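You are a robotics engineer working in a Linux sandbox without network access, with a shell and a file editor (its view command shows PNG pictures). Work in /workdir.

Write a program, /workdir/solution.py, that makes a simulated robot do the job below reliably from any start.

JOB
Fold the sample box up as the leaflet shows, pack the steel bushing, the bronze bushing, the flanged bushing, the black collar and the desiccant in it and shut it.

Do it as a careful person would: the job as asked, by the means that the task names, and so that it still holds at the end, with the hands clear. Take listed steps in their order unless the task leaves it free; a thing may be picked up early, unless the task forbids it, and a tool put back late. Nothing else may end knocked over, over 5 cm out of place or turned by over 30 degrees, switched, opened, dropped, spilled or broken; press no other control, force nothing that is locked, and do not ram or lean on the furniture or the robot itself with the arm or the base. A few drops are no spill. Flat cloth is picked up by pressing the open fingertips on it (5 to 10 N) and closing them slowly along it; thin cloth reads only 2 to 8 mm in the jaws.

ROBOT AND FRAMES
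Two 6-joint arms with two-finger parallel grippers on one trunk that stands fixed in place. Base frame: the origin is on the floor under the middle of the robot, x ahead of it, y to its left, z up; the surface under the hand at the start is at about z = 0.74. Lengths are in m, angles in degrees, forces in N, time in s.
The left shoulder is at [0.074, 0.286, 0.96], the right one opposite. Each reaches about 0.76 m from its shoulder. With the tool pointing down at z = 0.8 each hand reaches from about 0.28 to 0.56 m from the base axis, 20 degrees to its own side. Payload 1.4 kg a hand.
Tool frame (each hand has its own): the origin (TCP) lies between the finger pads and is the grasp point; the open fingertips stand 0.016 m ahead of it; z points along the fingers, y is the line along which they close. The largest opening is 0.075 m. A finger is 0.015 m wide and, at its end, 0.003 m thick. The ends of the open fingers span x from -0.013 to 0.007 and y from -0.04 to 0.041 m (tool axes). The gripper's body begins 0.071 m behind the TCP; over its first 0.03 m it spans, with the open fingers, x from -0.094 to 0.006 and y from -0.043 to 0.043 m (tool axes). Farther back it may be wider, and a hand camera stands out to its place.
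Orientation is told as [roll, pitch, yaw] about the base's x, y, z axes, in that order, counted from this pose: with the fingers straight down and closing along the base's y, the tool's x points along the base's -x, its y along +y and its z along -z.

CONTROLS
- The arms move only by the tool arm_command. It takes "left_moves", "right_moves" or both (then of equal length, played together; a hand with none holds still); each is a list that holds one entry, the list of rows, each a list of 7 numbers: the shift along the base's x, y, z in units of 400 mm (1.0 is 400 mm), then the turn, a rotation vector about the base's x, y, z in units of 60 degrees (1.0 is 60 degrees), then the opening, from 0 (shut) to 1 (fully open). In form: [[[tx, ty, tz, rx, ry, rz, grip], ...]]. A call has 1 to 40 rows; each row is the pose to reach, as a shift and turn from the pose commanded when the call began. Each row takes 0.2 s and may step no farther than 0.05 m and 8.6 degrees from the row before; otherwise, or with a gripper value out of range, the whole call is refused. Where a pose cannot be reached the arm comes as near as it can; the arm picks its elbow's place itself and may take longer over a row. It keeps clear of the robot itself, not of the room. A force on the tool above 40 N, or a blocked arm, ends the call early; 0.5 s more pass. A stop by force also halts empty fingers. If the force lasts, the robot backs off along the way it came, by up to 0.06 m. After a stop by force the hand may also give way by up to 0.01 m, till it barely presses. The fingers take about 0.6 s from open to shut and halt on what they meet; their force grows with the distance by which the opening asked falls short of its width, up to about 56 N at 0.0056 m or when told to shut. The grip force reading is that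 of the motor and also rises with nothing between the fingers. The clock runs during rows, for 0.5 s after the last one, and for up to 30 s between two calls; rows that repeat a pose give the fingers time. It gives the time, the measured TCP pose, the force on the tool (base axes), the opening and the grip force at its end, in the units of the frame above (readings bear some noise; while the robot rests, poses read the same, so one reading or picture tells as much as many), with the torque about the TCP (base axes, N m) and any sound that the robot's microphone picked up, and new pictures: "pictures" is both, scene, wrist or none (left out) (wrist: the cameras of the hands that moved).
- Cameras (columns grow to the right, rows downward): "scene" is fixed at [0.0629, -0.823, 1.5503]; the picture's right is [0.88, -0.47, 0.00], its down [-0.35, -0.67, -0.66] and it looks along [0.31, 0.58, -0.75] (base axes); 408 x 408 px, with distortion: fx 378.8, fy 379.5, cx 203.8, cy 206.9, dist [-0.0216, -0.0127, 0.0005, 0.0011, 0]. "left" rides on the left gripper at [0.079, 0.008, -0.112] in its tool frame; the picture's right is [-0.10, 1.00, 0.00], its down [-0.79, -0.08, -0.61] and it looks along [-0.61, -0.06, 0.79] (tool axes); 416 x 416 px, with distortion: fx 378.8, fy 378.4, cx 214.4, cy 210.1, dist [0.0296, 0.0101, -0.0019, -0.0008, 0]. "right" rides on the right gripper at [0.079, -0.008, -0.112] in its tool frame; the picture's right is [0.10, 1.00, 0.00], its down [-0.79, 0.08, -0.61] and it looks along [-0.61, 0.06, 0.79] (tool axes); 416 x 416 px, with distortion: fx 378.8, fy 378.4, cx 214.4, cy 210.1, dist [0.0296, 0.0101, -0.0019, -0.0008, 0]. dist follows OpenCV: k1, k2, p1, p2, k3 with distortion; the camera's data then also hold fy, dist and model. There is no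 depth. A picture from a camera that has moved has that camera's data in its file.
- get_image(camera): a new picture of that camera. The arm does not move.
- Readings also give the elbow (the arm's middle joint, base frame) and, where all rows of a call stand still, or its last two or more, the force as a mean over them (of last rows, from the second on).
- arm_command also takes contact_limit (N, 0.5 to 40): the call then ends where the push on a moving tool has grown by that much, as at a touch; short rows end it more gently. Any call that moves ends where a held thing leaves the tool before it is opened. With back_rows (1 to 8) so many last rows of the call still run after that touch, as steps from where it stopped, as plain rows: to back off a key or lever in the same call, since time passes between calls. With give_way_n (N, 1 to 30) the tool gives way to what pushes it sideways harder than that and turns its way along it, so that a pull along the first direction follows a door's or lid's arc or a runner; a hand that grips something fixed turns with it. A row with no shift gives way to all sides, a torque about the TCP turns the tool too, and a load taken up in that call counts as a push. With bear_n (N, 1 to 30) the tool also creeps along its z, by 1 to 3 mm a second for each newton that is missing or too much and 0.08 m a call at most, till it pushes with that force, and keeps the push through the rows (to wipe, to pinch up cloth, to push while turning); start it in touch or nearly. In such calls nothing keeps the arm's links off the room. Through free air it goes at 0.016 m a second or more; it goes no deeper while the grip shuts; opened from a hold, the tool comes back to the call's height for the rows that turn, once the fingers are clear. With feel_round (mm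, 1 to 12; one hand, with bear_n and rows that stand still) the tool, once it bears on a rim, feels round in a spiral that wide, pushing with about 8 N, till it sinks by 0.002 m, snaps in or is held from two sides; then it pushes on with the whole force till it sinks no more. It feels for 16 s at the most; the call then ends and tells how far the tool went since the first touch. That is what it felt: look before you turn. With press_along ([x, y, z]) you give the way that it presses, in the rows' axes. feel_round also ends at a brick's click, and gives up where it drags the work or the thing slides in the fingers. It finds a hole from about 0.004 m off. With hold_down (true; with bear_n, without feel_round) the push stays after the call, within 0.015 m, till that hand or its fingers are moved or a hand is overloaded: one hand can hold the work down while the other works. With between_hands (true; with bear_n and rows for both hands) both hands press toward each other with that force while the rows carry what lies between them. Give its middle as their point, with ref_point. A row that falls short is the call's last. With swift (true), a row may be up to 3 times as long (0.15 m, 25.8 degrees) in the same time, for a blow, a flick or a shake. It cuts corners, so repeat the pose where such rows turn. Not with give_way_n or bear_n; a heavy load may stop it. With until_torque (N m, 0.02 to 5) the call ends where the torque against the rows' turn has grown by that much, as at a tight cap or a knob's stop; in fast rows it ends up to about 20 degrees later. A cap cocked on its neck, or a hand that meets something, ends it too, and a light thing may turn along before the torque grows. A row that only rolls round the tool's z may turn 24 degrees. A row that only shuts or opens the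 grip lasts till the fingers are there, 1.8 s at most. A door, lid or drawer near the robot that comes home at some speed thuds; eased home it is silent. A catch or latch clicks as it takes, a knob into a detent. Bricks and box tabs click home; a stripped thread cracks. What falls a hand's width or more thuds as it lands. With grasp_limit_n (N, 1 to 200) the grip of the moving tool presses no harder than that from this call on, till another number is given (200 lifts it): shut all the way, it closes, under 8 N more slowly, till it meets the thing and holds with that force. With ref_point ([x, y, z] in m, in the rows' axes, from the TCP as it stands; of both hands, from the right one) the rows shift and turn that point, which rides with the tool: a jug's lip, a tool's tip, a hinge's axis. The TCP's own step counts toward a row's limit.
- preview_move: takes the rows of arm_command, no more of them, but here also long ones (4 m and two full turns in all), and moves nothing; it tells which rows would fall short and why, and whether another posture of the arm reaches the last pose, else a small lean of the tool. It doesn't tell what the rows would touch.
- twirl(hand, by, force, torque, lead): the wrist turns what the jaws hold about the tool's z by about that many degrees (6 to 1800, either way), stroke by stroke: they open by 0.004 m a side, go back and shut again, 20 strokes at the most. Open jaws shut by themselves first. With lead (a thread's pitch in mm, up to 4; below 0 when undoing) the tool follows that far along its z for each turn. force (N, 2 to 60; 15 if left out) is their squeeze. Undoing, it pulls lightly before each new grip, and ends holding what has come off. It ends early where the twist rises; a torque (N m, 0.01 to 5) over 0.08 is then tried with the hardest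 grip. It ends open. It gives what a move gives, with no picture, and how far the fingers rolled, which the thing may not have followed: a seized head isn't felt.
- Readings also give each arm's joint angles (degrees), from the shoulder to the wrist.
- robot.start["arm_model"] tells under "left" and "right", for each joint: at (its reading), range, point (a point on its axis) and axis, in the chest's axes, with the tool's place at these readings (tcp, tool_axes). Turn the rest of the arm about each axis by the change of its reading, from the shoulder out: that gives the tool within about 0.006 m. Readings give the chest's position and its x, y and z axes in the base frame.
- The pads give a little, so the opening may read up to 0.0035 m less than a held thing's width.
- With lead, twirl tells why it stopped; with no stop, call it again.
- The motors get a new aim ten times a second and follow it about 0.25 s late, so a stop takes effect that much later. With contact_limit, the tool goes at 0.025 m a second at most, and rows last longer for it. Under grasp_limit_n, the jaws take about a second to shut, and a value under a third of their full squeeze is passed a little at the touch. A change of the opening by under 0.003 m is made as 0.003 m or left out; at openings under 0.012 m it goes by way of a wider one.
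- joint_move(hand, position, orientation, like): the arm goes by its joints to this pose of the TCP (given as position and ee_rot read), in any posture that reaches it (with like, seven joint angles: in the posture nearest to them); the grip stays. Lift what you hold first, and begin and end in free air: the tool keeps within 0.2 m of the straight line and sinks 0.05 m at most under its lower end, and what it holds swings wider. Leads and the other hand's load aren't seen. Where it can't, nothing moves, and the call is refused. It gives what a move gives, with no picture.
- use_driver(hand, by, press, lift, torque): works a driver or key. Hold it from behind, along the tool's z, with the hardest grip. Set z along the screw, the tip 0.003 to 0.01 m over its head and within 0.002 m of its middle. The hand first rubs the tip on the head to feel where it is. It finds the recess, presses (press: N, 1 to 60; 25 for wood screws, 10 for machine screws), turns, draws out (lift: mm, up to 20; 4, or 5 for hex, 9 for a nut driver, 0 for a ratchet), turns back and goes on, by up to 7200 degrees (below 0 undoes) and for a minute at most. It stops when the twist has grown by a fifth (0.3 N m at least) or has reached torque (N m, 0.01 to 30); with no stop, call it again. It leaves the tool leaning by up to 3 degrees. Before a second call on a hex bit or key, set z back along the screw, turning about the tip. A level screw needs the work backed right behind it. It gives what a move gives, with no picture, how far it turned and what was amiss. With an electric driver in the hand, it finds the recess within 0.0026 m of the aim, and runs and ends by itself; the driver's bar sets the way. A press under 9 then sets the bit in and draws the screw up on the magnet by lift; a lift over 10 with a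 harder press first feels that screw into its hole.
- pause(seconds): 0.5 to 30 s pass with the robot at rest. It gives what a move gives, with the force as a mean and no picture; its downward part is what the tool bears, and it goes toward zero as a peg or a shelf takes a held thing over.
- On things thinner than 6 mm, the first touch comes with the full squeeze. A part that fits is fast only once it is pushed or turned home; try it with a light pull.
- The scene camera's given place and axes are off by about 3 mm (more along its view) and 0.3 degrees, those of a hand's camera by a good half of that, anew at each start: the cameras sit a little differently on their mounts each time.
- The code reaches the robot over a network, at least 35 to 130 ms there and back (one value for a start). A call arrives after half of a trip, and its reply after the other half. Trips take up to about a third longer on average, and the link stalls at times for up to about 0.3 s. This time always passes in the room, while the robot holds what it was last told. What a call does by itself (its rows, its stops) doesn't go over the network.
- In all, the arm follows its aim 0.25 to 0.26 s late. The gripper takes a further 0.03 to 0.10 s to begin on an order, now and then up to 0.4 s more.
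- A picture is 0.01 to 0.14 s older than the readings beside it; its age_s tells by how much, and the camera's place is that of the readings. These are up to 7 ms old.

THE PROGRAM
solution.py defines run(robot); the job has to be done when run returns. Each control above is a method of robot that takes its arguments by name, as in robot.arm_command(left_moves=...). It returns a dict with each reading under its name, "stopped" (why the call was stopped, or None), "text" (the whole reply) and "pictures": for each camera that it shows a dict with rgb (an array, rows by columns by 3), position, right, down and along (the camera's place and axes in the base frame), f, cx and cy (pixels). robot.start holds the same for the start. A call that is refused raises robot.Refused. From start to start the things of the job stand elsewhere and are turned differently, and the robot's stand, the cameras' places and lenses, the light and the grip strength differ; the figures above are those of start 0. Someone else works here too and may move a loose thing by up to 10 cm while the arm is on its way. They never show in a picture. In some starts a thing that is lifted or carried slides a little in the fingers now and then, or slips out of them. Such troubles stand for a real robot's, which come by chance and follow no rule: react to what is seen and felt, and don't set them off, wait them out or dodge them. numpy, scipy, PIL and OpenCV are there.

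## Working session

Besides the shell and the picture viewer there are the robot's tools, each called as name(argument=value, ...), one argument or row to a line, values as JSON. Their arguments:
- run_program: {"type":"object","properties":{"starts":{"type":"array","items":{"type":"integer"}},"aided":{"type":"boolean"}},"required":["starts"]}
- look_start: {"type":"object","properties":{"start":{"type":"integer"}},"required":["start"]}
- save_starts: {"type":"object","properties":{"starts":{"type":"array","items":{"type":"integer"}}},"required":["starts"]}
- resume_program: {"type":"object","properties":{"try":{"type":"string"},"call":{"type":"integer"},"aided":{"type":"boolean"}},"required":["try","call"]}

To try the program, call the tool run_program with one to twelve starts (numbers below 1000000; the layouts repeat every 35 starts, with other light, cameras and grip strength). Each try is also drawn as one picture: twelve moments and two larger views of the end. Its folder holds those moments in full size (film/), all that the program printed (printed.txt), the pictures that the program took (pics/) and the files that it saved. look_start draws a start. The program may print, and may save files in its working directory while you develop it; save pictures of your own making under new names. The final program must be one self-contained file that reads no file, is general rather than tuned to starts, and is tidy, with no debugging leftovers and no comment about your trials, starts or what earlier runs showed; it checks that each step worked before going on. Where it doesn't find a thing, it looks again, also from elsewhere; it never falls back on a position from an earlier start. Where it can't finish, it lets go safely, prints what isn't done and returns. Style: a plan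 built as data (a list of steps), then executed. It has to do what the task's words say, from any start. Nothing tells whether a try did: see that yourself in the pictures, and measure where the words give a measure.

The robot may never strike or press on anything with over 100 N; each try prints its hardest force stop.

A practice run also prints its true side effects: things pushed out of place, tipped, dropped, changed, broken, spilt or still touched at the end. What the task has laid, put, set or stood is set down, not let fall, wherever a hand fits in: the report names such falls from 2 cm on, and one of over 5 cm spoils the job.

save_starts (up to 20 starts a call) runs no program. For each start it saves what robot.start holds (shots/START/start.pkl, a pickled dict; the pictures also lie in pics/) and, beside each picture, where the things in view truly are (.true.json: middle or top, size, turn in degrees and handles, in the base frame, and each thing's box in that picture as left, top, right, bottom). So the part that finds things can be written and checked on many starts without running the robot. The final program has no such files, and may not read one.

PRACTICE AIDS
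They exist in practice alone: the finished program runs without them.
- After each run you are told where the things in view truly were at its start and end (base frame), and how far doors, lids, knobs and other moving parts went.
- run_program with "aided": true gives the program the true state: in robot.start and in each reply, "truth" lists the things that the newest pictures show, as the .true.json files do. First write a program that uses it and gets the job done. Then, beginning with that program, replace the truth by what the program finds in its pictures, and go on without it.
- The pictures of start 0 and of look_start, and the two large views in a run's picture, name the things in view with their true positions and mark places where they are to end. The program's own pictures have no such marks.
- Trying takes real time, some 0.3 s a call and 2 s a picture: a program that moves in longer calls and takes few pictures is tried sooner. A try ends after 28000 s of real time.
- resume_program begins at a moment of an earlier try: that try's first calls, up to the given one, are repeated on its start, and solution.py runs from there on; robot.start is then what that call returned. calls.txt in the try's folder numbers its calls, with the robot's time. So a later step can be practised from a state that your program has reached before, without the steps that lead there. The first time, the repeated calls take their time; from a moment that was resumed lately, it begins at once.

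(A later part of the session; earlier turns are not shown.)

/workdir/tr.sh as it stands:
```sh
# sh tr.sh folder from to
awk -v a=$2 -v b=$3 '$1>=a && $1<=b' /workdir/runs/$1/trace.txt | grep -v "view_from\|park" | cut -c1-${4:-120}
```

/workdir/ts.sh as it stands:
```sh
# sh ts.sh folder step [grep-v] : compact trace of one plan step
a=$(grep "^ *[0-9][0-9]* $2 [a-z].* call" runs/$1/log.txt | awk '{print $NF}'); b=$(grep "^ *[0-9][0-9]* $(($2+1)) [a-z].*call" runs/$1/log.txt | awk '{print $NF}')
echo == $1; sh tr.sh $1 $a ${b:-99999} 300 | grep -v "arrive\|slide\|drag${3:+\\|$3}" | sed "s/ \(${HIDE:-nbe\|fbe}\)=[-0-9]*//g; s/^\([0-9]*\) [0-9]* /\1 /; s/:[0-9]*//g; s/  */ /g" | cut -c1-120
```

run_program(
  starts=[5,6,9,10,11,19],
  aided=true,
)

```text
start 5: the program ran to its end; ended at 3364 s after 1261 calls; force stops 0; side effects: none; picture: runs/097_start5/film.png
truly, at the start (base frame, m): sample box middle [0.459, -0.147, 0.741], turned 161.0 degrees; steel bushing middle [0.447, 0.103, 0.75], turned -140.0 degrees; sample box inside top [0.459, -0.149, 0.743], turned 161.0 degrees; bronze bushing middle [0.622, 0.043, 0.75], turned -58.0 degrees; flanged bushing middle [0.566, 0.134, 0.75], turned 160.0 degrees; black collar middle [0.493, 0.211, 0.748], turned 79.0 degrees; desiccant middle [0.53, 0.047, 0.75], turned 57.0 degrees; sample box right side middle [0.346, -0.107, 0.741], turned to 0.0 degrees (shut 90.0, open 0.0); sample box right back ear middle [0.312, -0.206, 0.741], turned to 0.0 degrees (shut 90.0, open 0.0); sample box right front ear middle [0.381, -0.006, 0.741], turned to -0.0 degrees (shut 90.0, open 0.0); sample box back wall middle [0.425, -0.246, 0.741], turned to -0.0 degrees (shut 90.0, open 0.0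); sample box right lid wing middle [0.287, -0.307, 0.741], turned to 0.0 degrees (shut 90.0, open 0.0); sample box front wall middle [0.494, -0.048, 0.741], turned to -0.0 degrees (shut 90.0, open 0.0); sample box lid middle [0.392, -0.341, 0.741], turned to -0.0 degrees (shut 90.0, open 0.0); sample box wall top middle [0.503, -0.022, 0.741], turned to -0.0 degrees (shut 90.0, open 0.0); sample box inner wall middle [0.512, 0.003, 0.741], turned to -0.0 degrees (shut 90.0, open 0.0)
truly, at the end (base frame, m): sample box middle [0.396, -0.223, 0.741], turned 177.0 degrees; steel bushing middle [0.394, -0.2, 0.753], turned -175.0 degrees; sample box inside top [0.396, -0.225, 0.743], turned 177.0 degrees; bronze bushing middle [0.456, -0.204, 0.753], turned -126.0 degrees; flanged bushing middle [0.421, -0.259, 0.753], turned 85.0 degrees; black collar middle [0.372, -0.257, 0.751], turned -17.0 degrees; desiccant middle [0.348, -0.197, 0.753], turned -8.0 degrees; sample box lid flap middle [0.387, -0.379, 0.925], turned to 85.2 degrees (shut 90.0, open 0.0); sample box right lid wing middle [0.293, -0.346, 0.856], turned to 78.1 degrees (shut 90.0, open 0.0); sample box lid middle [0.388, -0.367, 0.846], turned to 21.2 degrees (shut 90.0, open 0.0); sample box right back ear middle [0.321, -0.299, 0.765], turned to 86.3 degrees (shut 90.0, open 0.0); sample box left lid wing middle [0.482, -0.357, 0.856], turned to 86.2 degrees (shut 90.0, open 0.0); sample box back wall middle [0.39, -0.321, 0.759], turned to 46.2 degrees (shut 90.0, open 0.0); sample box right side middle [0.299, -0.218, 0.765], turned to 89.7 degrees (shut 90.0, open 0.0); sample box left back ear middle [0.462, -0.307, 0.765], turned to 86.3 degrees (shut 90.0, open 0.0); sample box left side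 middle [0.492, -0.229, 0.765], turned to 89.7 degrees (shut 90.0, open 0.0)
truly, parts that move: sample box right side turns from 90 (shut) to 0 (open) degrees: 0 at the start, 0 to 144.8 on the way, 89.7 at the end; sample box right back ear turns from 90 (shut) to 0 (open) degrees: 0 at the start, -24.5 to 139.8 on the way, 86.3 at the end; sample box right front ear turns from 90 (shut) to 0 (open) degrees: -0 at the start, -24.5 to 139.2 on the way, 89.6 at the end; sample box back wall turns from 90 (shut) to 0 (open) degrees: -0 at the start, -0.9 to 90.7 on the way, 46.2 at the end; sample box right lid wing turns from 90 (shut) to 0 (open) degrees: 0 at the start, 0 to 138 on the way, 78.1 at the end; sample box front wall turns from 90 (shut) to 0 (open) degrees: -0 at the start, -0.3 to 90.6 on the way, 89.4 at the end; sample box lid turns from 90 (shut) to 0 (open) degrees: -0 at the start, -0.3 to 42.3 on the way, 21.2 at the end; sample box wall top turns from 90 (shut) to 0 (open) degrees: -0 at the start, -0.1 to 120.8 on the way, 93.8 at the end
14: the inner wall does not fold down
26: the lid does not stay shut
26: the lid does not stay shut
26: the lid does not stay shut
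FAILED 26 shut the lid
t3364 cpu95 |396 -223 -3.3 0| fr=89 top=94 in=85 bk=46 lid=21 fl=85 ns=90 nfe=90 nbe=86 nw=78 fs=90 ffe=90 fbe=86 fw=86

start 6: the program ran to its end; ended at 2015 s after 751 calls; force stops 0; side effects: none; picture: runs/097_start6/film.png
truly, at the start (base frame, m): sample box middle [0.402, -0.214, 0.741], turned -159.0 degrees; steel bushing middle [0.522, 0.094, 0.75], turned -5.0 degrees; sample box inside top [0.403, -0.216, 0.743], turned -159.0 degrees; bronze bushing middle [0.579, 0.191, 0.75], turned -66.0 degrees; flanged bushing middle [0.457, 0.203, 0.75], turned 62.0 degrees; black collar middle [0.41, 0.043, 0.748], turned -161.0 degrees; desiccant middle [0.265, 0.078, 0.75], turned -136.0 degrees; sample box right front ear middle [0.252, -0.156, 0.741], turned to -0.0 degrees (shut 90.0, open 0.0); sample box front wall middle [0.365, -0.115, 0.741], turned to -0.0 degrees (shut 90.0, open 0.0); sample box wall top middle [0.356, -0.09, 0.741], turned to -0.0 degrees (shut 90.0, open 0.0); sample box inner wall middle [0.347, -0.066, 0.741], turned to 0.0 degrees (shut 90.0, open 0.0); sample box right side middle [0.29, -0.256, 0.741], turned to 0.0 degrees (shut 90.0, open 0.0); sample box left front ear middle [0.477, -0.071, 0.741], turned to -0.0 degrees (shut 90.0, open 0.0); sample box left side middle [0.515, -0.172, 0.741], turned to 0.0 degrees (shut 90.0, open 0.0); sample box right back ear middle [0.327, -0.354, 0.741], turned to 0.0 degrees (shut 90.0, open 0.0); sample box back wall middle [0.439, -0.313, 0.741], turned to -0.0 degrees (shut 90.0, open 0.0)
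truly, at the end (base frame, m): sample box middle [0.416, -0.216, 0.741], turned -174.0 degrees; steel bushing middle [0.522, 0.094, 0.75], turned -5.0 degrees; sample box inside top [0.416, -0.218, 0.743], turned -174.0 degrees; bronze bushing middle [0.579, 0.191, 0.75], turned -66.0 degrees; flanged bushing middle [0.457, 0.203, 0.75], turned 62.0 degrees; black collar middle [0.41, 0.043, 0.748], turned -161.0 degrees; desiccant middle [0.265, 0.078, 0.75], turned -136.0 degrees; sample box right lid wing middle [0.327, -0.435, 0.742], turned to 0.3 degrees (shut 90.0, open 0.0); sample box right back ear middle [0.354, -0.305, 0.765], turned to 81.0 degrees (shut 90.0, open 0.0); sample box lid middle [0.436, -0.421, 0.741], turned to -0.0 degrees (shut 90.0, open 0.0); sample box back wall middle [0.426, -0.321, 0.741], turned to 0.0 degrees (shut 90.0, open 0.0); sample box right side middle [0.32, -0.226, 0.765], turned to 89.8 degrees (shut 90.0, open 0.0); sample box lid flap middle [0.446, -0.516, 0.742], turned to 0.0 degrees (shut 90.0, open 0.0); sample box left back ear middle [0.494, -0.292, 0.765], turned to 80.3 degrees (shut 90.0, open 0.0); sample box left lid wing middle [0.546, -0.413, 0.742], turned to 0.2 degrees (shut 90.0, open 0.0); sample box wall top middle [0.408, -0.138, 0.788], turned to 94.5 degrees (shut 90.0, open 0.0)
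truly, parts that move: sample box right front ear turns from 90 (shut) to 0 (open) degrees: -0 at the start, -23.5 to 139.9 on the way, 89.6 at the end; sample box front wall turns from 90 (shut) to 0 (open) degrees: -0 at the start, -0.3 to 90.6 on the way, 89.4 at the end; sample box wall top turns from 90 (shut) to 0 (open) degrees: -0 at the start, -0 to 127.2 on the way, 94.5 at the end; sample box inner wall turns from 90 (shut) to 0 (open) degrees: 0 at the start, -0.9 to 108.3 on the way, 84.6 at the end; sample box right side turns from 90 (shut) to 0 (open) degrees: 0 at the start, 0 to 144.5 on the way, 89.8 at the end; sample box left front ear turns from 90 (shut) to 0 (open) degrees: -0 at the start, -24.3 to 138.9 on the way, 89.6 at the end; sample box left side turns from 90 (shut) to 0 (open) degrees: 0 at the start, 0 to 146.4 on the way, 89.8 at the end; sample box right back ear turns from 90 (shut) to 0 (open) degrees: 0 at the start, -23.5 to 138.9 on the way, 81 at the end
14: the inner wall does not fold down
14: the inner wall does not lock
14: the inner wall does not lock
FAILED 14 roll in and lock the inner wall
t2014 cpu55 |416 -216 5.7 0| fr=89 top=94 in=85 ns=90 nfe=90 nbe=81 fs=90 ffe=90 fbe=80

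start 9: the program ran to its end; ended at 4462 s after 1712 calls; force stops 1, the hardest at 40 N; side effects: none; picture: runs/097_start9/film.png
truly, at the start (base frame, m): sample box middle [0.409, -0.196, 0.741], turned 168.0 degrees; steel bushing middle [0.327, 0.036, 0.75], turned 91.0 degrees; sample box inside top [0.409, -0.198, 0.743], turned 168.0 degrees; bronze bushing middle [0.4, 0.209, 0.75], turned -38.0 degrees; flanged bushing middle [0.299, 0.121, 0.75], turned -20.0 degrees; black collar middle [0.428, 0.039, 0.748], turned 64.0 degrees; desiccant middle [0.539, 0.016, 0.75], turned 130.0 degrees; sample box right side middle [0.291, -0.172, 0.741], turned to 0.0 degrees (shut 90.0, open 0.0); sample box right front ear middle [0.313, -0.067, 0.741], turned to -0.0 degrees (shut 90.0, open 0.0); sample box right back ear middle [0.27, -0.275, 0.741], turned to 0.0 degrees (shut 90.0, open 0.0); sample box front wall middle [0.43, -0.093, 0.741], turned to -0.0 degrees (shut 90.0, open 0.0); sample box back wall middle [0.388, -0.299, 0.741], turned to -0.0 degrees (shut 90.0, open 0.0); sample box wall top middle [0.435, -0.066, 0.741], turned to -0.0 degrees (shut 90.0, open 0.0); sample box inner wall middle [0.441, -0.041, 0.741], turned to 0.0 degrees (shut 90.0, open 0.0); sample box left side middle [0.527, -0.22, 0.741], turned to 0.0 degrees (shut 90.0, open 0.0); sample box lid middle [0.368, -0.397, 0.741], turned to 0.0 degrees (shut 90.0, open 0.0)
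truly, at the end (base frame, m): sample box middle [0.381, -0.232, 0.741], turned 179.0 degrees; bronze bushing middle [0.434, -0.208, 0.753], turned -114.0 degrees; black collar middle [0.348, -0.26, 0.751], turned -66.0 degrees; desiccant middle [0.331, -0.205, 0.753], turned 70.0 degrees; sample box right back ear middle [0.309, -0.309, 0.765], turned to 89.5 degrees (shut 90.0, open 0.0); sample box back wall middle [0.379, -0.314, 0.765], turned to 89.6 degrees (shut 90.0, open 0.0); sample box lid middle [0.381, -0.237, 0.785], turned to 92.9 degrees (shut 90.0, open 0.0); sample box left back ear middle [0.45, -0.311, 0.765], turned to 89.5 degrees (shut 90.0, open 0.0); sample box right lid wing middle [0.288, -0.234, 0.767], turned to 87.7 degrees (shut 90.0, open 0.0); sample box right side middle [0.284, -0.23, 0.765], turned to 89.5 degrees (shut 90.0, open 0.0); sample box left side middle [0.477, -0.233, 0.765], turned to 89.5 degrees (shut 90.0, open 0.0); sample box wall top middle [0.382, -0.153, 0.789], turned to 88.8 degrees (shut 90.0, open 0.0); sample box front wall middle [0.382, -0.15, 0.765], turned to 89.4 degrees (shut 90.0, open 0.0)
truly, parts that move: sample box right side turns from 90 (shut) to 0 (open) degrees: 0 at the start, 0 to 143.2 on the way, 89.5 at the end; sample box right front ear turns from 90 (shut) to 0 (open) degrees: -0 at the start, -20 to 139.4 on the way, 89.6 at the end; sample box right back ear turns from 90 (shut) to 0 (open) degrees: 0 at the start, -20 to 137.4 on the way, 89.5 at the end; sample box front wall turns from 90 (shut) to 0 (open) degrees: -0 at the start, -2 to 90.6 on the way, 89.4 at the end; sample box back wall turns from 90 (shut) to 0 (open) degrees: -0 at the start, -0.7 to 89.6 on the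 way, 89.6 at the end; sample box wall top turns from 90 (shut) to 0 (open) degrees: -0 at the start, -0.1 to 91.8 on the way, 88.8 at the end; sample box inner wall turns from 90 (shut) to 0 (open) degrees: 0 at the start, -0.6 to 123.5 on the way, 90.3 at the end; sample box left side turns from 90 (shut) to 0 (open) degrees: 0 at the start, 0 to 146 on the way, 89.5 at the end
22: the flanged bushing does not get into the box
22: the flanged bushing does not get into the box
t4461 cpu295 |381 -232 -0.9 0| fr=89 top=89 in=90 bk=90 lid=93 fl=87 ns=90 nfe=90 nbe=90 nw=88 fs=90 ffe=90 fbe=90 fw=88

start 10: the program ran to its end; ended at 3073 s after 1216 calls; force stops 2, the hardest at 40 N; side effects: none; picture: runs/097_start10/film.png
truly, at the start (base frame, m): sample box middle [0.488, -0.067, 0.741], turned -163.0 degrees; steel bushing middle [0.51, 0.173, 0.75], turned 102.0 degrees; sample box inside top [0.488, -0.069, 0.743], turned -163.0 degrees; bronze bushing middle [0.372, 0.334, 0.75], turned 25.0 degrees; flanged bushing middle [0.64, 0.224, 0.75], turned 106.0 degrees; black collar middle [0.544, 0.325, 0.748], turned -101.0 degrees; desiccant middle [0.642, 0.154, 0.75], turned 110.0 degrees; sample box right front ear middle [0.342, 0.001, 0.741], turned to -0.0 degrees (shut 90.0, open 0.0); sample box right side middle [0.373, -0.102, 0.741], turned to 0.0 degrees (shut 90.0, open 0.0); sample box inner wall middle [0.443, 0.085, 0.741], turned to 0.0 degrees (shut 90.0, open 0.0); sample box wall top middle [0.45, 0.059, 0.741], turned to -0.0 degrees (shut 90.0, open 0.0); sample box front wall middle [0.458, 0.034, 0.741], turned to -0.0 degrees (shut 90.0, open 0.0); sample box right back ear middle [0.403, -0.202,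 0.741], turned to 0.0 degrees (shut 90.0, open 0.0); sample box left front ear middle [0.572, 0.07, 0.741], turned to -0.0 degrees (shut 90.0, open 0.0); sample box back wall middle [0.518, -0.168, 0.741], turned to -0.0 degrees (shut 90.0, open 0.0); sample box right lid wing middle [0.442, -0.298, 0.741], turned to 0.0 degrees (shut 90.0, open 0.0)
truly, at the end (base frame, m): sample box middle [0.413, -0.161, 0.741], turned 168.0 degrees; steel bushing middle [0.422, -0.138, 0.753], turned 15.0 degrees; sample box inside top [0.412, -0.163, 0.743], turned 168.0 degrees; bronze bushing middle [0.47, -0.149, 0.753], turned -82.0 degrees; flanged bushing middle [0.434, -0.197, 0.753], turned 26.0 degrees; black collar middle [0.377, -0.186, 0.751], turned 119.0 degrees; desiccant middle [0.369, -0.126, 0.753], turned 37.0 degrees; sample box lid flap middle [0.376, -0.335, 0.899], turned to 89.7 degrees (shut 90.0, open 0.0); sample box right lid wing middle [0.29, -0.285, 0.833], turned to 82.0 degrees (shut 90.0, open 0.0); sample box lid middle [0.38, -0.319, 0.822], turned to 49.2 degrees (shut 90.0, open 0.0); sample box right back ear middle [0.327, -0.227, 0.765], turned to 82.8 degrees (shut 90.0, open 0.0); sample box back wall middle [0.391, -0.264, 0.747], turned to 14.7 degrees (shut 90.0, open 0.0); sample box left back ear middle [0.465, -0.256, 0.765], turned to 81.7 degrees (shut 90.0, open 0.0); sample box right side middle [0.318, -0.142, 0.765], turned to 89.3 degrees (shut 90.0, open 0.0); sample box left side middle [0.507, -0.181, 0.765], turned to 89.3 degrees (shut 90.0, open 0.0); sample box wall top middle [0.429, -0.085, 0.788], turned to 91.7 degrees (shut 90.0, open 0.0)
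truly, parts that move: sample box right front ear turns from 90 (shut) to 0 (open) degrees: -0 at the start, -16.8 to 138.7 on the way, 89.6 at the end; sample box right side turns from 90 (shut) to 0 (open) degrees: 0 at the start, 0 to 142 on the way, 89.3 at the end; sample box inner wall turns from 90 (shut) to 0 (open) degrees: 0 at the start, -1 to 110.2 on the way, 87.4 at the end; sample box wall top turns from 90 (shut) to 0 (open) degrees: -0 at the start, -0 to 99.3 on the way, 91.7 at the end; sample box front wall turns from 90 (shut) to 0 (open) degrees: -0 at the start, -0.3 to 90.6 on the way, 89.4 at the end; sample box right back ear turns from 90 (shut) to 0 (open) degrees: 0 at the start, -16.8 to 139.5 on the way, 82.8 at the end; sample box left front ear turns from 90 (shut) to 0 (open) degrees: -0 at the start, -24.4 to 138.6 on the way, 89.6 at the end; sample box back wall turns from 90 (shut) to 0 (open) degrees: -0 at the start, -1 to 90.5 on the way, 14.7 at the end
14: the inner wall does not fold down
26: the lid does not stay shut
26: the box does not look as it should
26: the box does not look as it should
FAILED 26 shut the lid
t3072 cpu92 |413 -161 -11.7 0| fr=89 top=92 in=87 bk=15 lid=49 fl=90 ns=89 nfe=90 nbe=83 nw=82 fs=89 ffe=90 fbe=82 fw=86

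start 11: the program ran to its end; ended at 3132 s after 1164 calls; force stops 1, the hardest at 40 N; side effects: none; picture: runs/097_start11/film.png
truly, at the start (base frame, m): sample box middle [0.531, -0.161, 0.741], turned 155.0 degrees; steel bushing middle [0.471, 0.097, 0.75], turned -82.0 degrees; sample box inside top [0.53, -0.163, 0.743], turned 155.0 degrees; bronze bushing middle [0.39, 0.153, 0.75], turned 129.0 degrees; flanged bushing middle [0.341, 0.305, 0.75], turned -50.0 degrees; black collar middle [0.58, 0.148, 0.748], turned -77.0 degrees; desiccant middle [0.545, 0.313, 0.75], turned -36.0 degrees; sample box right side middle [0.421, -0.111, 0.741], turned to 0.0 degrees (shut 90.0, open 0.0); sample box right back ear middle [0.378, -0.206, 0.741], turned to 0.0 degrees (shut 90.0, open 0.0); sample box right front ear middle [0.467, -0.013, 0.741], turned to -0.0 degrees (shut 90.0, open 0.0); sample box right lid wing middle [0.343, -0.304, 0.741], turned to 0.0 degrees (shut 90.0, open 0.0); sample box back wall middle [0.487, -0.257, 0.741], turned to -0.0 degrees (shut 90.0, open 0.0); sample box front wall middle [0.575, -0.065, 0.741], turned to -0.0 degrees (shut 90.0, open 0.0); sample box wall top middle [0.586, -0.041, 0.741], turned to -0.0 degrees (shut 90.0, open 0.0); sample box inner wall middle [0.597, -0.017, 0.741], turned to 0.0 degrees (shut 90.0, open 0.0); sample box lid middle [0.445, -0.347, 0.741], turned to 0.0 degrees (shut 90.0, open 0.0)
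truly, at the end (base frame, m): sample box middle [0.387, -0.232, 0.741], turned 177.0 degrees; steel bushing middle [0.389, -0.21, 0.753], turned -148.0 degrees; bronze bushing middle [0.434, -0.212, 0.753], turned 87.0 degrees; flanged bushing middle [0.413, -0.266, 0.753], turned -160.0 degrees; desiccant middle [0.34, -0.207, 0.753], turned -179.0 degrees; sample box right back ear middle [0.313, -0.307, 0.765], turned to 89.4 degrees (shut 90.0, open 0.0); sample box back wall middle [0.383, -0.315, 0.765], turned to 87.2 degrees (shut 90.0, open 0.0); sample box lid middle [0.387, -0.24, 0.79], turned to 91.4 degrees (shut 90.0, open 0.0); sample box right lid wing middle [0.294, -0.231, 0.772], turned to 87.6 degrees (shut 90.0, open 0.0); sample box right side middle [0.29, -0.227, 0.765], turned to 89.4 degrees (shut 90.0, open 0.0); sample box left side middle [0.484, -0.238, 0.765], turned to 89.4 degrees (shut 90.0, open 0.0); sample box wall top middle [0.391, -0.154, 0.789], turned to 88.9 degrees (shut 90.0, open 0.0); sample box front wall middle [0.391, -0.151, 0.765], turned to 89.4 degrees (shut 90.0, open 0.0)
truly, parts that move: sample box right side turns from 90 (shut) to 0 (open) degrees: 0 at the start, 0 to 143.6 on the way, 89.4 at the end; sample box right back ear turns from 90 (shut) to 0 (open) degrees: 0 at the start, -21.2 to 139.6 on the way, 89.4 at the end; sample box right front ear turns from 90 (shut) to 0 (open) degrees: -0 at the start, -21.2 to 139.5 on the way, 89.6 at the end; sample box right lid wing turns from 90 (shut) to 0 (open) degrees: 0 at the start, 0 to 140.5 on the way, 87.6 at the end; sample box back wall turns from 90 (shut) to 0 (open) degrees: -0 at the start, -0.8 to 90.5 on the way, 87.2 at the end; sample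 box front wall turns from 90 (shut) to 0 (open) degrees: -0 at the start, -1.4 to 90.7 on the way, 89.4 at the end; sample box wall top turns from 90 (shut) to 0 (open) degrees: -0 at the start, -0.1 to 91.5 on the way, 88.9 at the end; sample box inner wall turns from 90 (shut) to 0 (open) degrees: 0 at the start, -0.1 to 123.4 on the way, 90.3 at the end
26: the box does not look as it should
FAILED 26 shut the lid
t3132 cpu87 |387 -232 -3.1 0| fr=89 top=89 in=90 bk=87 lid=91 fl=88 ns=89 nfe=90 nbe=89 nw=88 fs=89 ffe=90 fbe=89 fw=88

start 19: the program ran to its end; ended at 3153 s after 1209 calls; force stops 2, the hardest at 40 N; side effects: none; picture: runs/097_start19/film.png
truly, at the start (base frame, m): sample box middle [0.468, -0.227, 0.741], turned 177.0 degrees; steel bushing middle [0.631, -0.086, 0.75], turned -84.0 degrees; sample box inside top [0.468, -0.229, 0.743], turned 177.0 degrees; bronze bushing middle [0.466, 0.159, 0.75], turned 41.0 degrees; flanged bushing middle [0.53, -0.014, 0.75], turned -91.0 degrees; black collar middle [0.419, 0.027, 0.748], turned -126.0 degrees; desiccant middle [0.701, 0.061, 0.75], turned -10.0 degrees; sample box right side middle [0.348, -0.221, 0.741], turned to 0.0 degrees (shut 90.0, open 0.0); sample box right back ear middle [0.343, -0.326, 0.741], turned to 0.0 degrees (shut 90.0, open 0.0); sample box right front ear middle [0.354, -0.114, 0.741], turned to -0.0 degrees (shut 90.0, open 0.0); sample box back wall middle [0.463, -0.332, 0.741], turned to -0.0 degrees (shut 90.0, open 0.0); sample box front wall middle [0.473, -0.122, 0.741], turned to -0.0 degrees (shut 90.0, open 0.0); sample box right lid wing middle [0.347, -0.43, 0.741], turned to 0.0 degrees (shut 90.0, open 0.0);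 sample box wall top middle [0.475, -0.095, 0.741], turned to -0.0 degrees (shut 90.0, open 0.0); sample box inner wall middle [0.476, -0.069, 0.741], turned to 0.0 degrees (shut 90.0, open 0.0); sample box lid middle [0.457, -0.432, 0.741], turned to 0.0 degrees (shut 90.0, open 0.0)
truly, at the end (base frame, m): sample box right back ear middle [0.314, -0.309, 0.765], turned to 89.4 degrees (shut 90.0, open 0.0); sample box back wall middle [0.384, -0.316, 0.765], turned to 87.1 degrees (shut 90.0, open 0.0); sample box lid middle [0.387, -0.24, 0.791], turned to 91.2 degrees (shut 90.0, open 0.0); sample box right lid wing middle [0.294, -0.233, 0.773], turned to 87.7 degrees (shut 90.0, open 0.0); sample box right side middle [0.29, -0.229, 0.765], turned to 89.8 degrees (shut 90.0, open 0.0); sample box left side middle [0.483, -0.237, 0.765], turned to 89.8 degrees (shut 90.0, open 0.0); sample box wall top middle [0.39, -0.154, 0.788], turned to 94.8 degrees (shut 90.0, open 0.0); sample box front wall middle [0.39, -0.151, 0.765], turned to 89.4 degrees (shut 90.0, open 0.0)
truly, parts that move: sample box right side turns from 90 (shut) to 0 (open) degrees: 0 at the start, 0 to 144.3 on the way, 89.8 at the end; sample box right back ear turns from 90 (shut) to 0 (open) degrees: 0 at the start, -22.9 to 138.8 on the way, 89.4 at the end; sample box right front ear turns from 90 (shut) to 0 (open) degrees: -0 at the start, -22.9 to 139.2 on the way, 89.6 at the end; sample box back wall turns from 90 (shut) to 0 (open) degrees: -0 at the start, -0.8 to 90.5 on the way, 87.1 at the end; sample box front wall turns from 90 (shut) to 0 (open) degrees: -0 at the start, -0.4 to 90.6 on the way, 89.4 at the end; sample box right lid wing turns from 90 (shut) to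 0 (open) degrees: 0 at the start, 0 to 143.9 on the way, 87.7 at the end; sample box wall top turns from 90 (shut) to 0 (open) degrees: -0 at the start, -0 to 116.8 on the way, 94.8 at the end; sample box inner wall turns from 90 (shut) to 0 (open) degrees: 0 at the start, -1.4 to 109.4 on the way, 84.3 at the end
14: the inner wall does not fold down
14: the inner wall does not fold down
24: row 1 (row 1: the arm can't take that pose from this posture; short by 0.0 m and 4.0 degre
t3152 cpu94 |387 -233 -2.1 0| fr=89 top=95 in=84 bk=87 lid=91 fl=88 ns=90 nfe=90 nbe=89 nw=88 fs=90 ffe=90 fbe=89 fw=88
```

```bash
cd /workdir; for f in 097_start6 097_start5 097_start10 097_start19 097_start9 097_start11; do HIDE='ns\|fs\|nbe\|fbe' sh ts.sh $f 14 "pinch/jaws \[.*g2[0-9] \[.*xx\|hold_base" | grep "==\|roll_in" | head -11 | cut -c1-110; done
```

```text
== 097_start6
551 l roll_in/travel [-66 144 81] w72.0 g0 [1 0 2] |405 -224 -1.0 0| fr=43 top=76 nfe=83 ffe=84
552 l roll_in/travel [-65 145 82] w72.0 g0 [ 0 -1 -3] |405 -224 -1.0 0| fr=43 top=76 nfe=83 ffe=84
553 l lock_front/roll_in [-55 104 54] w72.0 g0 [-3 3 2] |405 -224 -1.0 0| fr=43 top=76 nfe=83 ffe=84
554 l lock_front/roll_in [-51 102 58] w72.0 g0 [-2 2 1] |405 -224 -1.0 0| fr=43 top=76 nfe=83 ffe=84
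555 l lock_front/roll_in [-53 74 76] w72.2 g1 [-3 9 2] |405 -224 -1.0 0| fr=84 top=74 nfe=92 ffe=89
556 l lock_front/roll_in [-53 80 64] w42.4 g0 [1 2 2] |405 -224 -1.0 0| fr=88 top=70 nfe=95 ffe=93
557 l lock_front/roll_in [-59 71 61] w39.5 g1 [-5 8 2] |405 -224 -1.0 0| fr=89 top=86 in=3 nfe=96 ffe=94
558 l lock_front/roll_in [-61 64 61] w36.5 g0 [-4 9 4] |405 -224 -1.0 0| fr=91 top=98 in=12 nfe=92 ffe=93
559 l lock_front/roll_in [-59 68 45] w31.1 g1 [-3 4 7] |405 -224 -1.0 0| fr=90 top=99 in=40 nfe=90 ffe=90
560 l lock_front/roll_in [-58 73 43] w21.4 g9 [ 3 -8 4] |405 -224 -1.0 0| fr=90 top=98 in=58 nfe=90 ffe=90
== 097_start5
568 l roll_in/travel [-71 143 87] w72.1 g0 [1 1 2] |412 -227 -0.1 0| fr=38 top=72 in=7 nfe=83 ffe=83
569 l roll_in/travel [-71 142 88] w72.1 g0 [ 0 -1 -3] |412 -227 -0.1 0| fr=38 top=72 in=7 nfe=83 ffe=83
570 l lock_front/roll_in [-60 103 59] w72.1 g0 [-3 3 3] |412 -227 -0.1 0| fr=38 top=72 in=7 nfe=83 ffe=83
571 l lock_front/roll_in [-57 101 62] w72.1 g0 [-1 1 -3] |412 -227 -0.1 0| fr=38 top=72 in=7 nfe=83 ffe=83
572 l lock_front/roll_in [-61 73 81] w72.1 g1 [-4 8 2] |412 -227 -0.1 0| fr=80 top=72 in=7 nfe=88 ffe=88
573 l lock_front/roll_in [-61 79 69] w41.6 g1 [1 2 2] |412 -227 0.0 0| fr=86 top=70 in=7 nfe=93 ffe=92
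574 l lock_front/roll_in [-63 64 65] w38.5 g0 [-4 8 2] |412 -227 0.0 0| fr=90 top=81 in=10 nfe=96 ffe=96
575 l lock_front/roll_in [-65 56 60] w35.3 g0 [-4 9 3] |412 -227 0.0 0| fr=90 top=97 in=15 nfe=92 ffe=91
576 l lock_front/roll_in [-65 58 51] w32.5 g0 [ 0 0 10] |412 -227 0.0 0| fr=90 top=99 in=29 nfe=90 ffe=90
577 l lock_front/roll_in [-63 66 48] w18.5 g10 [ 3 -8 6] |412 -227 0.0 0| fr=90 top=98 in=58 nfe=90 ffe=90
== 097_start10
488 l roll_in/travel [-140 560 207] w75.0 g0 [-1 -1 -1] |405 -234 -0.5 0| fr=38 top=58 in=16 nfe=82 ffe=83
490 l roll_in/travel [-66 145 81] w71.9 g0 [1 0 3] |405 -234 -0.5 0| fr=38 top=58 in=16 nfe=82 ffe=83
491 l roll_in/travel [-64 144 84] w71.9 g0 [ 3 -1 -2] |405 -234 -0.5 0| fr=38 top=58 in=16 nfe=82 ffe=83
492 l lock_front/roll_in [-56 105 51] w71.9 g0 [-4 4 2] |405 -234 -0.5 0| fr=38 top=58 in=16 nfe=82 ffe=83
493 l lock_front/roll_in [-53 105 54] w71.9 g0 [-1 0 -3] |405 -234 -0.5 0| fr=38 top=58 in=16 nfe=82 ffe=83
494 l lock_front/roll_in [-54 76 72] w72.2 g1 [-4 8 2] |405 -234 -0.5 0| fr=80 top=58 in=16 nfe=88 ffe=83
495 l lock_front/roll_in [-53 80 64] w43.7 g1 [-1 2 3] |405 -234 -0.6 0| fr=90 top=56 in=16 nfe=96 ffe=93
496 l lock_front/roll_in [-57 70 59] w38.1 g0 [-3 7 3] |405 -234 -0.5 0| fr=91 top=69 in=22 nfe=97 ffe=93
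497 l lock_front/roll_in [-59 64 54] w35.0 g0 [-5 10 2] |405 -234 -0.5 0| fr=90 top=88 in=30 nfe=93 ffe=93
498 l lock_front/roll_in [-59 66 43] w32.5 g1 [ 1 -4 6] |405 -234 -0.5 0| fr=90 top=98 in=38 nfe=91 ffe=93
== 097_start19
501 l roll_in/travel [-131 559 206] w75.0 g0 [-2 1 -1] |411 -231 0.6 0| fr=35 top=69 in=9 nfe=83 ffe=82
503 l roll_in/travel [-70 142 87] w72.0 g0 [ 0 -1 3] |411 -231 0.6 0| fr=35 top=69 in=9 nfe=83 ffe=82
504 l roll_in/travel [-68 144 89] w72.0 g0 [-1 -1 -3] |411 -231 0.6 0| fr=35 top=69 in=9 nfe=83 ffe=82
505 l lock_front/roll_in [-58 101 62] w72.0 g0 [-2 4 2] |411 -231 0.7 0| fr=35 top=69 in=9 nfe=83 ffe=82
506 l lock_front/roll_in [-54 100 66] w72.0 g0 [-2 1 2] |411 -231 0.7 0| fr=35 top=69 in=9 nfe=83 ffe=82
507 l lock_front/roll_in [-58 69 83] w72.3 g1 [-4 8 2] |411 -231 0.6 0| fr=83 top=69 in=9 nfe=88 ffe=82
508 l lock_front/roll_in [-56 75 76] w41.1 g0 [0 3 3] |411 -231 0.7 0| fr=90 top=66 in=9 nfe=96 ffe=94
509 l lock_front/roll_in [-62 63 67] w38.1 g0 [-3 8 2] |411 -231 0.6 0| fr=88 top=78 in=12 nfe=95 ffe=94
510 l lock_front/roll_in [-65 55 62] w35.4 g0 [-4 10 2] |411 -231 0.6 0| fr=90 top=97 in=16 nfe=92 ffe=94
511 l lock_front/roll_in [-62 58 46] w31.8 g2 [0 0 6] |411 -231 0.7 0| fr=90 top=98 in=40 nfe=90 ffe=90
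== 097_start9
530 l roll_in/travel [-123 561 209] w74.9 g0 [ 0 -1 0] |397 -230 1.1 0| fr=36 top=18 in=65 nfe=83 ffe=83
532 l roll_in/travel [-66 159 77] w71.9 g0 [0 2 2] |397 -230 1.1 0| fr=36 top=18 in=65 nfe=83 ffe=83
533 l roll_in/travel [-66 159 78] w71.9 g0 [-1 0 -4] |397 -230 1.1 0| fr=36 top=18 in=65 nfe=83 ffe=83
534 l lock_front/roll_in [-52 117 50] w71.9 g0 [-2 4 3] |397 -230 1.1 0| fr=36 top=18 in=65 nfe=83 ffe=83
535 l lock_front/roll_in [-51 116 52] w71.9 g0 [ 0 1 -3] |397 -230 1.1 0| fr=36 top=18 in=65 nfe=83 ffe=83
536 l lock_front/roll_in [-52 86 73] w72.3 g1 [-3 9 2] |397 -230 1.1 0| fr=82 top=18 in=65 nfe=88 ffe=83
537 l lock_front/roll_in [-52 90 65] w43.6 g1 [0 0 3] |397 -230 1.1 0| fr=90 top=18 in=65 nfe=90 ffe=83
538 l lock_front/roll_in [-55 80 57] w38.0 g0 [-4 7 2] |397 -230 1.1 0| fr=90 top=22 in=75 nfe=91 ffe=83
539 l lock_front/roll_in [-56 74 50] w35.0 g0 [-4 10 3] |397 -230 1.1 0| fr=90 top=28 in=96 nfe=91 ffe=83
540 l lock_front/roll_in [-56 77 36] w32.3 g1 [0 0 7] |397 -230 1.1 0| fr=90 top=32 in=109 nfe=90 ffe=83
== 097_start11
518 l roll_in/travel [-131 563 209] w74.9 g0 [0 0 0] |403 -230 0.2 0| fr=36 top=18 in=64 nfe=83 ffe=82
520 l roll_in/travel [-64 147 81] w72.0 g0 [0 0 3] |403 -230 0.2 0| fr=36 top=18 in=64 nfe=83 ffe=82
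521 l roll_in/travel [-62 145 84] w72.0 g0 [ 2 -2 -2] |403 -230 0.2 0| fr=36 top=18 in=64 nfe=83 ffe=82
522 l lock_front/roll_in [-52 108 53] w72.0 g0 [-3 3 3] |403 -230 0.2 0| fr=36 top=18 in=64 nfe=83 ffe=82
523 l lock_front/roll_in [-52 105 55] w72.0 g0 [ 0 0 -3] |403 -230 0.2 0| fr=36 top=18 in=64 nfe=83 ffe=82
524 l lock_front/roll_in [-53 73 78] w72.3 g1 [-2 8 1] |403 -230 0.2 0| fr=84 top=18 in=64 nfe=89 ffe=89
525 l lock_front/roll_in [-52 78 69] w43.2 g0 [1 1 2] |403 -230 0.2 0| fr=90 top=18 in=64 nfe=90 ffe=90
526 l lock_front/roll_in [-58 70 62] w37.4 g0 [-4 7 2] |403 -230 0.2 0| fr=90 top=22 in=74 nfe=90 ffe=90
527 l lock_front/roll_in [-60 64 56] w37.4 g0 [-3 10 2] |403 -230 0.2 0| fr=89 top=28 in=96 nfe=90 ffe=90
528 l lock_front/roll_in [-59 67 43] w31.0 g1 [0 0 8] |403 -230 0.2 0| fr=90 top=34 in=109 nfe=90 ffe=90
```

```bash
cd /workdir; HIDE='ns\|fs\|nbe\|fbe\|nfe\|ffe' sh ts.sh 097_start6 14 "hold_base\|travel\|pinch/jaws \[[-0-9 ]*\] w2" | sed -n '9,62p' | cut -c1-100;  sed -n '/ 14 roll/,$p' runs/097_start6/log.txt | grep -v " r1 " | cut -c1-170
```

```text
557 l lock_front/roll_in [-59 71 61] w39.5 g1 [-5 8 2] |405 -224 -1.0 0| fr=89 top=86 in=3
558 l lock_front/roll_in [-61 64 61] w36.5 g0 [-4 9 4] |405 -224 -1.0 0| fr=91 top=98 in=12
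559 l lock_front/roll_in [-59 68 45] w31.1 g1 [-3 4 7] |405 -224 -1.0 0| fr=90 top=99 in=40
560 l lock_front/roll_in [-58 73 43] w21.4 g9 [ 3 -8 4] |405 -224 -1.0 0| fr=90 top=98 in=58
561 l lock_front/roll_in [-58 75 43] w19.5 g30 [ 2 -6 5] |405 -224 -1.0 0| fr=89 top=96 in=64
562 l let_go [-59 72 42] w35.7 g0 [ 2 -5 0] |405 -224 -1.0 0| fr=88 top=97 in=48
563 l let_go [-81 75 94] w35.7 g0 [ 0 1 -2] |405 -224 -1.1 0| fr=52 top=76 in=34
564 r let_go [-20 -55 18] w15.8 g0 [ 0 -1 8] |405 -224 -1.0 0| fr=52 top=76 in=34
565 r let_go [-16 -85 68] w16.0 g0 [ 0 0 -2] |405 -225 -1.0 0| fr=52 top=76 in=34
579 r pinch/jaws [100 2 41] w2.3 g27 [0 0 4] |406 -225 -1.0 0| fr=52 top=76 in=34
588 r pinch/jaws [-100 5 38] w2.3 g25 [-1 0 3] |403 -225 -1.5 0| fr=52 top=76 in=34
604 l lock_front/roll_in [-54 100 57] w71.6 g0 [-3 3 3] |403 -225 -1.5 0| fr=51 top=76 in=34
605 l lock_front/roll_in [-52 101 58] w71.6 g0 [ 0 0 -2] |403 -225 -1.5 0| fr=51 top=76 in=34
606 l lock_front/roll_in [-52 72 76] w71.8 g1 [-3 8 4] |403 -225 -1.5 0| fr=88 top=71 in=33
607 l lock_front/roll_in [-51 79 67] w43.3 g1 [1 2 2] |403 -225 -1.5 0| fr=90 top=70 in=33
608 l lock_front/roll_in [-60 73 57] w37.6 g0 [-3 7 1] |403 -226 -1.5 0| fr=84 top=76 in=33
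609 l lock_front/roll_in [-61 67 52] w34.9 g1 [-2 9 2] |403 -226 -1.5 0| fr=88 top=92 in=41
610 l lock_front/roll_in [-60 69 33] w31.1 g1 [-1 2 4] |403 -225 -1.5 0| fr=89 top=97 in=55
611 l lock_front/roll_in [-59 72 32] w24.6 g11 [ 4 -9 1] |403 -225 -1.5 0| fr=89 top=96 in=62
612 l lock_front/roll_in [-60 79 32] w8.6 g37 [ 5 -8 1] |403 -225 -1.1 0| fr=90 top=72 in=108
613 l lock_front/roll_in [-61 80 26] w15.5 g0 [-2 2 4] |403 -225 -1.1 0| fr=89 top=83 in=96
614 l pinch/jaws [-61 79 27] w8.8 g33 [ 3 -4 5] |403 -225 -1.1 0| fr=90 top=84 in=96
615 l pinch/jaws [-61 79 27] w8.8 g33 [ 2 -4 5] |403 -225 -1.1 0| fr=90 top=84 in=96
616 r lock_front/seat_tabs [-18 -62 14] w0.0 g30 [ 0 -1 4] |403 -225 -1.1 0| fr=90 top=84 in=96
619 r lock_front/seat_tabs [79 78 70] w0.0 g29 [ 0 -1 2] |403 -226 -1.5 0| fr=90 top=84 in=96
620 r lock_front/seat_tabs [78 77 70] w0.0 g30 [-2 0 0] |403 -226 -1.5 0| fr=90 top=84 in=96
621 r seat_tabs/bear [78 77 63] w0.0 g30 [-4 -1 20] |403 -226 -1.5 0| fr=90 top=85 in=96
622 r lock_front/seat_tabs [78 77 63] w0.0 g30 [-1 2 20] |403 -226 -1.5 0| fr=90 top=85 in=96
623 l lock_front/seat_tabs [-58 79 27] w12.8 g0 [ 1 -1 0] |403 -226 -1.5 0| fr=90 top=95 in=85
624 l lock_front/seat_tabs [-58 78 27] w8.8 g25 [ 0 -1 0] |402 -226 -1.6 0| fr=90 top=95 in=86
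625 r lock_front/seat_tabs [78 77 62] w0.0 g29 [-2 0 22] |402 -226 -1.6 0| fr=90 top=95 in=86
626 l lock_front/seat_tabs [-56 78 28] w12.8 g0 [ 2 -3 1] |402 -226 -1.6 0| fr=90 top=95 in=86
627 l lock_front/seat_tabs [-56 78 28] w9.2 g8 [0 0 1] |402 -225 -1.8 0| fr=90 top=95 in=86
628 r lock_front/seat_tabs [76 76 60] w0.0 g30 [-2 1 25] |402 -225 -1.8 0| fr=90 top=95 in=86
629 l lock_front/seat_tabs [-56 78 28] w13.2 g0 [0 0 1] |402 -225 -1.8 0| fr=90 top=95 in=85
630 l lock_front/seat_tabs [-56 77 28] w8.8 g22 [-4 9 0] |402 -225 -1.6 0| fr=90 top=95 in=86
631 r lock_front/seat_tabs [75 76 60] w0.0 g30 [ 0 0 26] |402 -225 -1.6 0| fr=90 top=95 in=86
632 l lock_front/seat_tabs [-56 78 28] w12.8 g0 [-1 2 1] |402 -225 -1.6 0| fr=90 top=95 in=85
633 l lock_front/seat_tabs [-56 78 28] w9.2 g7 [-2 2 1] |402 -225 -1.6 0| fr=90 top=95 in=85
634 r lock_front/seat_tabs [76 76 60] w0.0 g30 [-2 0 25] |402 -225 -1.6 0| fr=90 top=95 in=85
635 l lock_front/seat_tabs [-57 78 28] w13.2 g0 [ 1 -2 2] |402 -225 -1.6 0| fr=90 top=95 in=85
636 l lock_front/seat_tabs [-57 78 28] w8.8 g31 [ 1 -3 0] |402 -226 -1.6 0| fr=90 top=95 in=86
637 r lock_front/seat_tabs [76 76 60] w0.0 g30 [-2 0 25] |402 -226 -1.6 0| fr=90 top=95 in=86
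638 l lock_front/seat_tabs [-57 78 28] w12.8 g0 [ 2 -3 0] |402 -225 -1.6 0| fr=90 top=95 in=86
639 l lock_front/seat_tabs [-57 78 28] w9.2 g9 [ 1 -2 2] |402 -225 -1.6 0| fr=90 top=95 in=86
640 l lock_front/seat_tabs [-57 78 27] w15.3 g0 [0 0 0] |402 -225 -1.6 0| fr=90 top=95 in=85
642 r lock_front/seat_tabs [ 41 -82 124] w0.0 g30 [ 6 0 -1] |402 -225 -1.6 0| fr=89 top=95 in=85
643 l lock_front/seat_tabs [-55 87 65] w75.0 g0 [ 3 -4 0] |402 -230 -1.3 0| fr=90 top=95 in=85
644 l lock_front/seat_tabs [-73 112 131] w75.0 g0 [ 2 -4 0] |402 -230 -1.3 0| fr=90 top=95 in=85
664 r pinch/jaws [101 3 38] w2.3 g27 [0 1 4] |403 -230 -1.6 0| fr=90 top=95 in=85
678 r pinch/jaws [99 4 38] w2.3 g27 [2 0 3] |408 -201 -0.0 0| fr=90 top=95 in=85
687 r pinch/jaws [-99 0 37] w2.3 g24 [0 1 2] |407 -201 -0.3 0| fr=90 top=95 in=85
703 l lock_front/roll_in [-55 101 59] w72.0 g0 [-2 3 2] |407 -201 -0.2 0| fr=90 top=95 in=85
704 l lock_front/roll_in [-50 100 61] w72.0 g0 [-4 2 3] |407 -201 -0.4 0| fr=90 top=95 in=85
1478 14 roll in and lock the inner wall call 508 
1500   see#60 r2 mis0.04  d-4,-3,-0.3 at 407,-222,0 fr=39~2/44 top=42~2/76 in=44~2/1 nbe=84~3/81 fs=88~1/88 fbe=85~2/81
1543   see#63 r2 mis0.04  d-2,-3,-0.3 at 405,-224,-1 fr=39~2/43 top=41~2/76 in=43~2/1 ns=86~1/87 nbe=84~3/81 fs=89~1/88 fbe=85~2/81
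1586   TROUBLE the inner wall does not fold down
1615   see#65 r3 mis0.02  d-2,-5,-0.2 at 404,-224,0 fr=45~2/52 top=36~4/76 in=79~4/34 nbe=84~3/81 fbe=85~2/80
1652   see#68 r2 mis0.01  d-1,-1,-0.2 at 403,-225,-1 fr=49~2/52 top=35~3/76 in=79~3/34 ns=86~1/86 nbe=84~3/81 fs=87~1/87 fbe=85~2/80
1701   heard click, click
1788   see#70 r3 mis0.05  d-3,-23,-0.4 at 402,-230,-1 fr=39~2/90 top=46~5/95 in=65~5/85 ns=86~1/90 nfe=83~2/90 nbe=84~3/81 ffe=86~2/90 fbe=85~2/80
1788   TROUBLE the inner wall does not lock
1806   see#71 r3 mis0.05  d-4,-27,-0.7 at 402,-230,-1 fr=42~1/90 top=41~3/95 in=68~3/85 ns=87~1/90 nfe=83~2/90 nbe=84~3/81 ffe=86~2/90 fbe=85~2/80
1830   see#73 r2 mis0.05  d-3,-28,-0.2 at 408,-201,0 fr=46~2/90 top=40~2/95 in=68~2/85 ns=87~1/90 nfe=83~2/90 nbe=84~4/81 fs=89~2/90 fbe=85~2/80
1870   see#76 r2 mis0.07  d-1,-21,-0.3 at 406,-201,0 fr=45~2/90 top=39~2/95 in=69~2/85 ns=88~1/90 nfe=83~3/90 nbe=84~4/81 fs=91~1/90 fbe=85~2/80
2007   see#78 r3 mis0.04  d2,-23,-0.2 at 416,-216,5 fr=38~2/89 top=44~5/94 in=75~4/85 nfe=83~3/90 nbe=84~4/81 fbe=85~2/80
2007   TROUBLE the inner wall does not lock
```

```bash
cd /workdir; for f in 097_start6 097_start10 097_start11; do HIDE='ns\|fs\|nbe\|fbe\|nfe\|ffe' sh ts.sh $f 12 "pinch" | awk '/prise/{l=$0; next} {if(l)print l; l=""; print}' | cut -c1-100; done
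```

```text
== 097_start6
422 r prise [-14 164 82] w75.0 g0 [0 0 0] |383 -297 0.0 0| top=28
432 r bend [-22 154 18] w74.8 g0 [ 1 -1 5] |383 -297 0.0 0| top=28
433 r bend [-21 153 18] w74.8 g0 [-1 1 2] |383 -297 0.0 0| top=28
434 r bend [-22 142 18] w2.3 g53 [ 0 -1 14] |383 -291 0.3 0| top=78 in=7
435 r bend [-22 123 20] w2.5 g52 [-1 3 15] |380 -295 -0.6 0| fr=8 top=97 in=12
437 r bend [-22 136 19] w2.3 g52 [-2 -2 8] |381 -295 -0.7 0| top=81 in=5
438 r bend [-19 143 91] w50.4 g0 [ 0 0 -1] |381 -299 -0.5 0| top=60 in=2
448 r bend [-21 150 36] w39.1 g0 [0 0 2] |381 -299 -0.5 0| top=60 in=2
449 r bend [-24 147 37] w39.1 g0 [-3 -1 0] |381 -299 -0.5 0| top=60 in=2
450 r bend [-29 143 39] w2.1 g52 [ 0 -1 4] |378 -292 -0.8 0| top=81 in=7
451 r bend [-28 109 24] w2.1 g52 [-6 0 12] |376 -295 -1.8 0| top=127 in=7
453 r bend [-27 141 38] w2.1 g52 [-2 -1 11] |377 -295 -1.5 0| top=83 in=3
454 r bend [-16 144 92] w49.8 g0 [ 0 1 -2] |377 -295 -1.5 0| top=75
== 097_start10
386 r prise [-13 157 84] w75.0 g0 [ 0 0 -1] |378 -293 -0.6 0| top=12 in=15
396 r bend [-23 147 19] w75.0 g0 [ 1 -1 4] |378 -293 -0.6 0| top=12 in=15
397 r bend [-23 147 19] w75.0 g0 [-5 -3 4] |378 -293 -0.6 0| top=12 in=15
398 r bend [-23 135 20] w3.7 g34 [ 0 -1 14] |379 -288 -0.6 0| top=56 in=30
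399 r bend [-21 122 19] w3.1 g31 [ 1 2 10] |378 -289 -1.0 0| top=96 in=24
401 r bend [-23 131 21] w2.8 g33 [-2 -2 9] |378 -289 -1.0 0| top=72 in=15
402 r bend [-17 138 91] w50.5 g0 [ 0 0 -1] |379 -294 -1.0 0| top=58 in=15
== 097_start11
388 r prise [-10 158 82] w74.9 g0 [0 0 0] |386 -301 0.8 0| top=5 in=22
397 r bend [-23 148 18] w74.9 g0 [ 0 -1 4] |386 -301 0.8 0| top=5 in=22
398 r bend [-22 149 18] w74.9 g0 [-2 0 1] |386 -301 0.8 0| top=5 in=22
399 r bend [-22 139 19] w2.2 g59 [ 1 -1 12] |387 -299 0.8 0| top=13 in=70
400 r bend [-23 121 17] w2.2 g36 [ 2 2 11] |386 -305 0.6 0| top=36 in=80
402 r bend [-22 131 20] w2.2 g36 [-3 -1 9] |386 -305 0.6 0| top=19 in=66
403 r bend [-17 138 91] w50.6 g0 [ 0 0 -2] |386 -309 0.6 0| top=18 in=46
427 r bend [-20 143 39] w39.0 g0 [0 0 2] |381 -287 0.6 0| top=18 in=46
428 r bend [-20 143 39] w39.0 g0 [ 4 2 -2] |381 -287 0.6 0| top=18 in=46
429 r bend [-21 140 39] w9.9 g0 [ 0 -1 0] |381 -291 0.5 0| top=18 in=53
430 r bend [-21 138 40] w2.2 g37 [ 0 0 -2] |381 -283 0.6 0| top=22 in=66
431 r bend [-20 111 26] w2.2 g36 [-3 2 11] |381 -286 0.5 0| top=26 in=107
433 r bend [-19 137 38] w2.2 g36 [-2 -1 10] |381 -286 0.3 0| top=12 in=76
434 r bend [-12 137 92] w50.2 g0 [ 0 0 -1] |381 -286 0.3 0| top=14 in=64
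```

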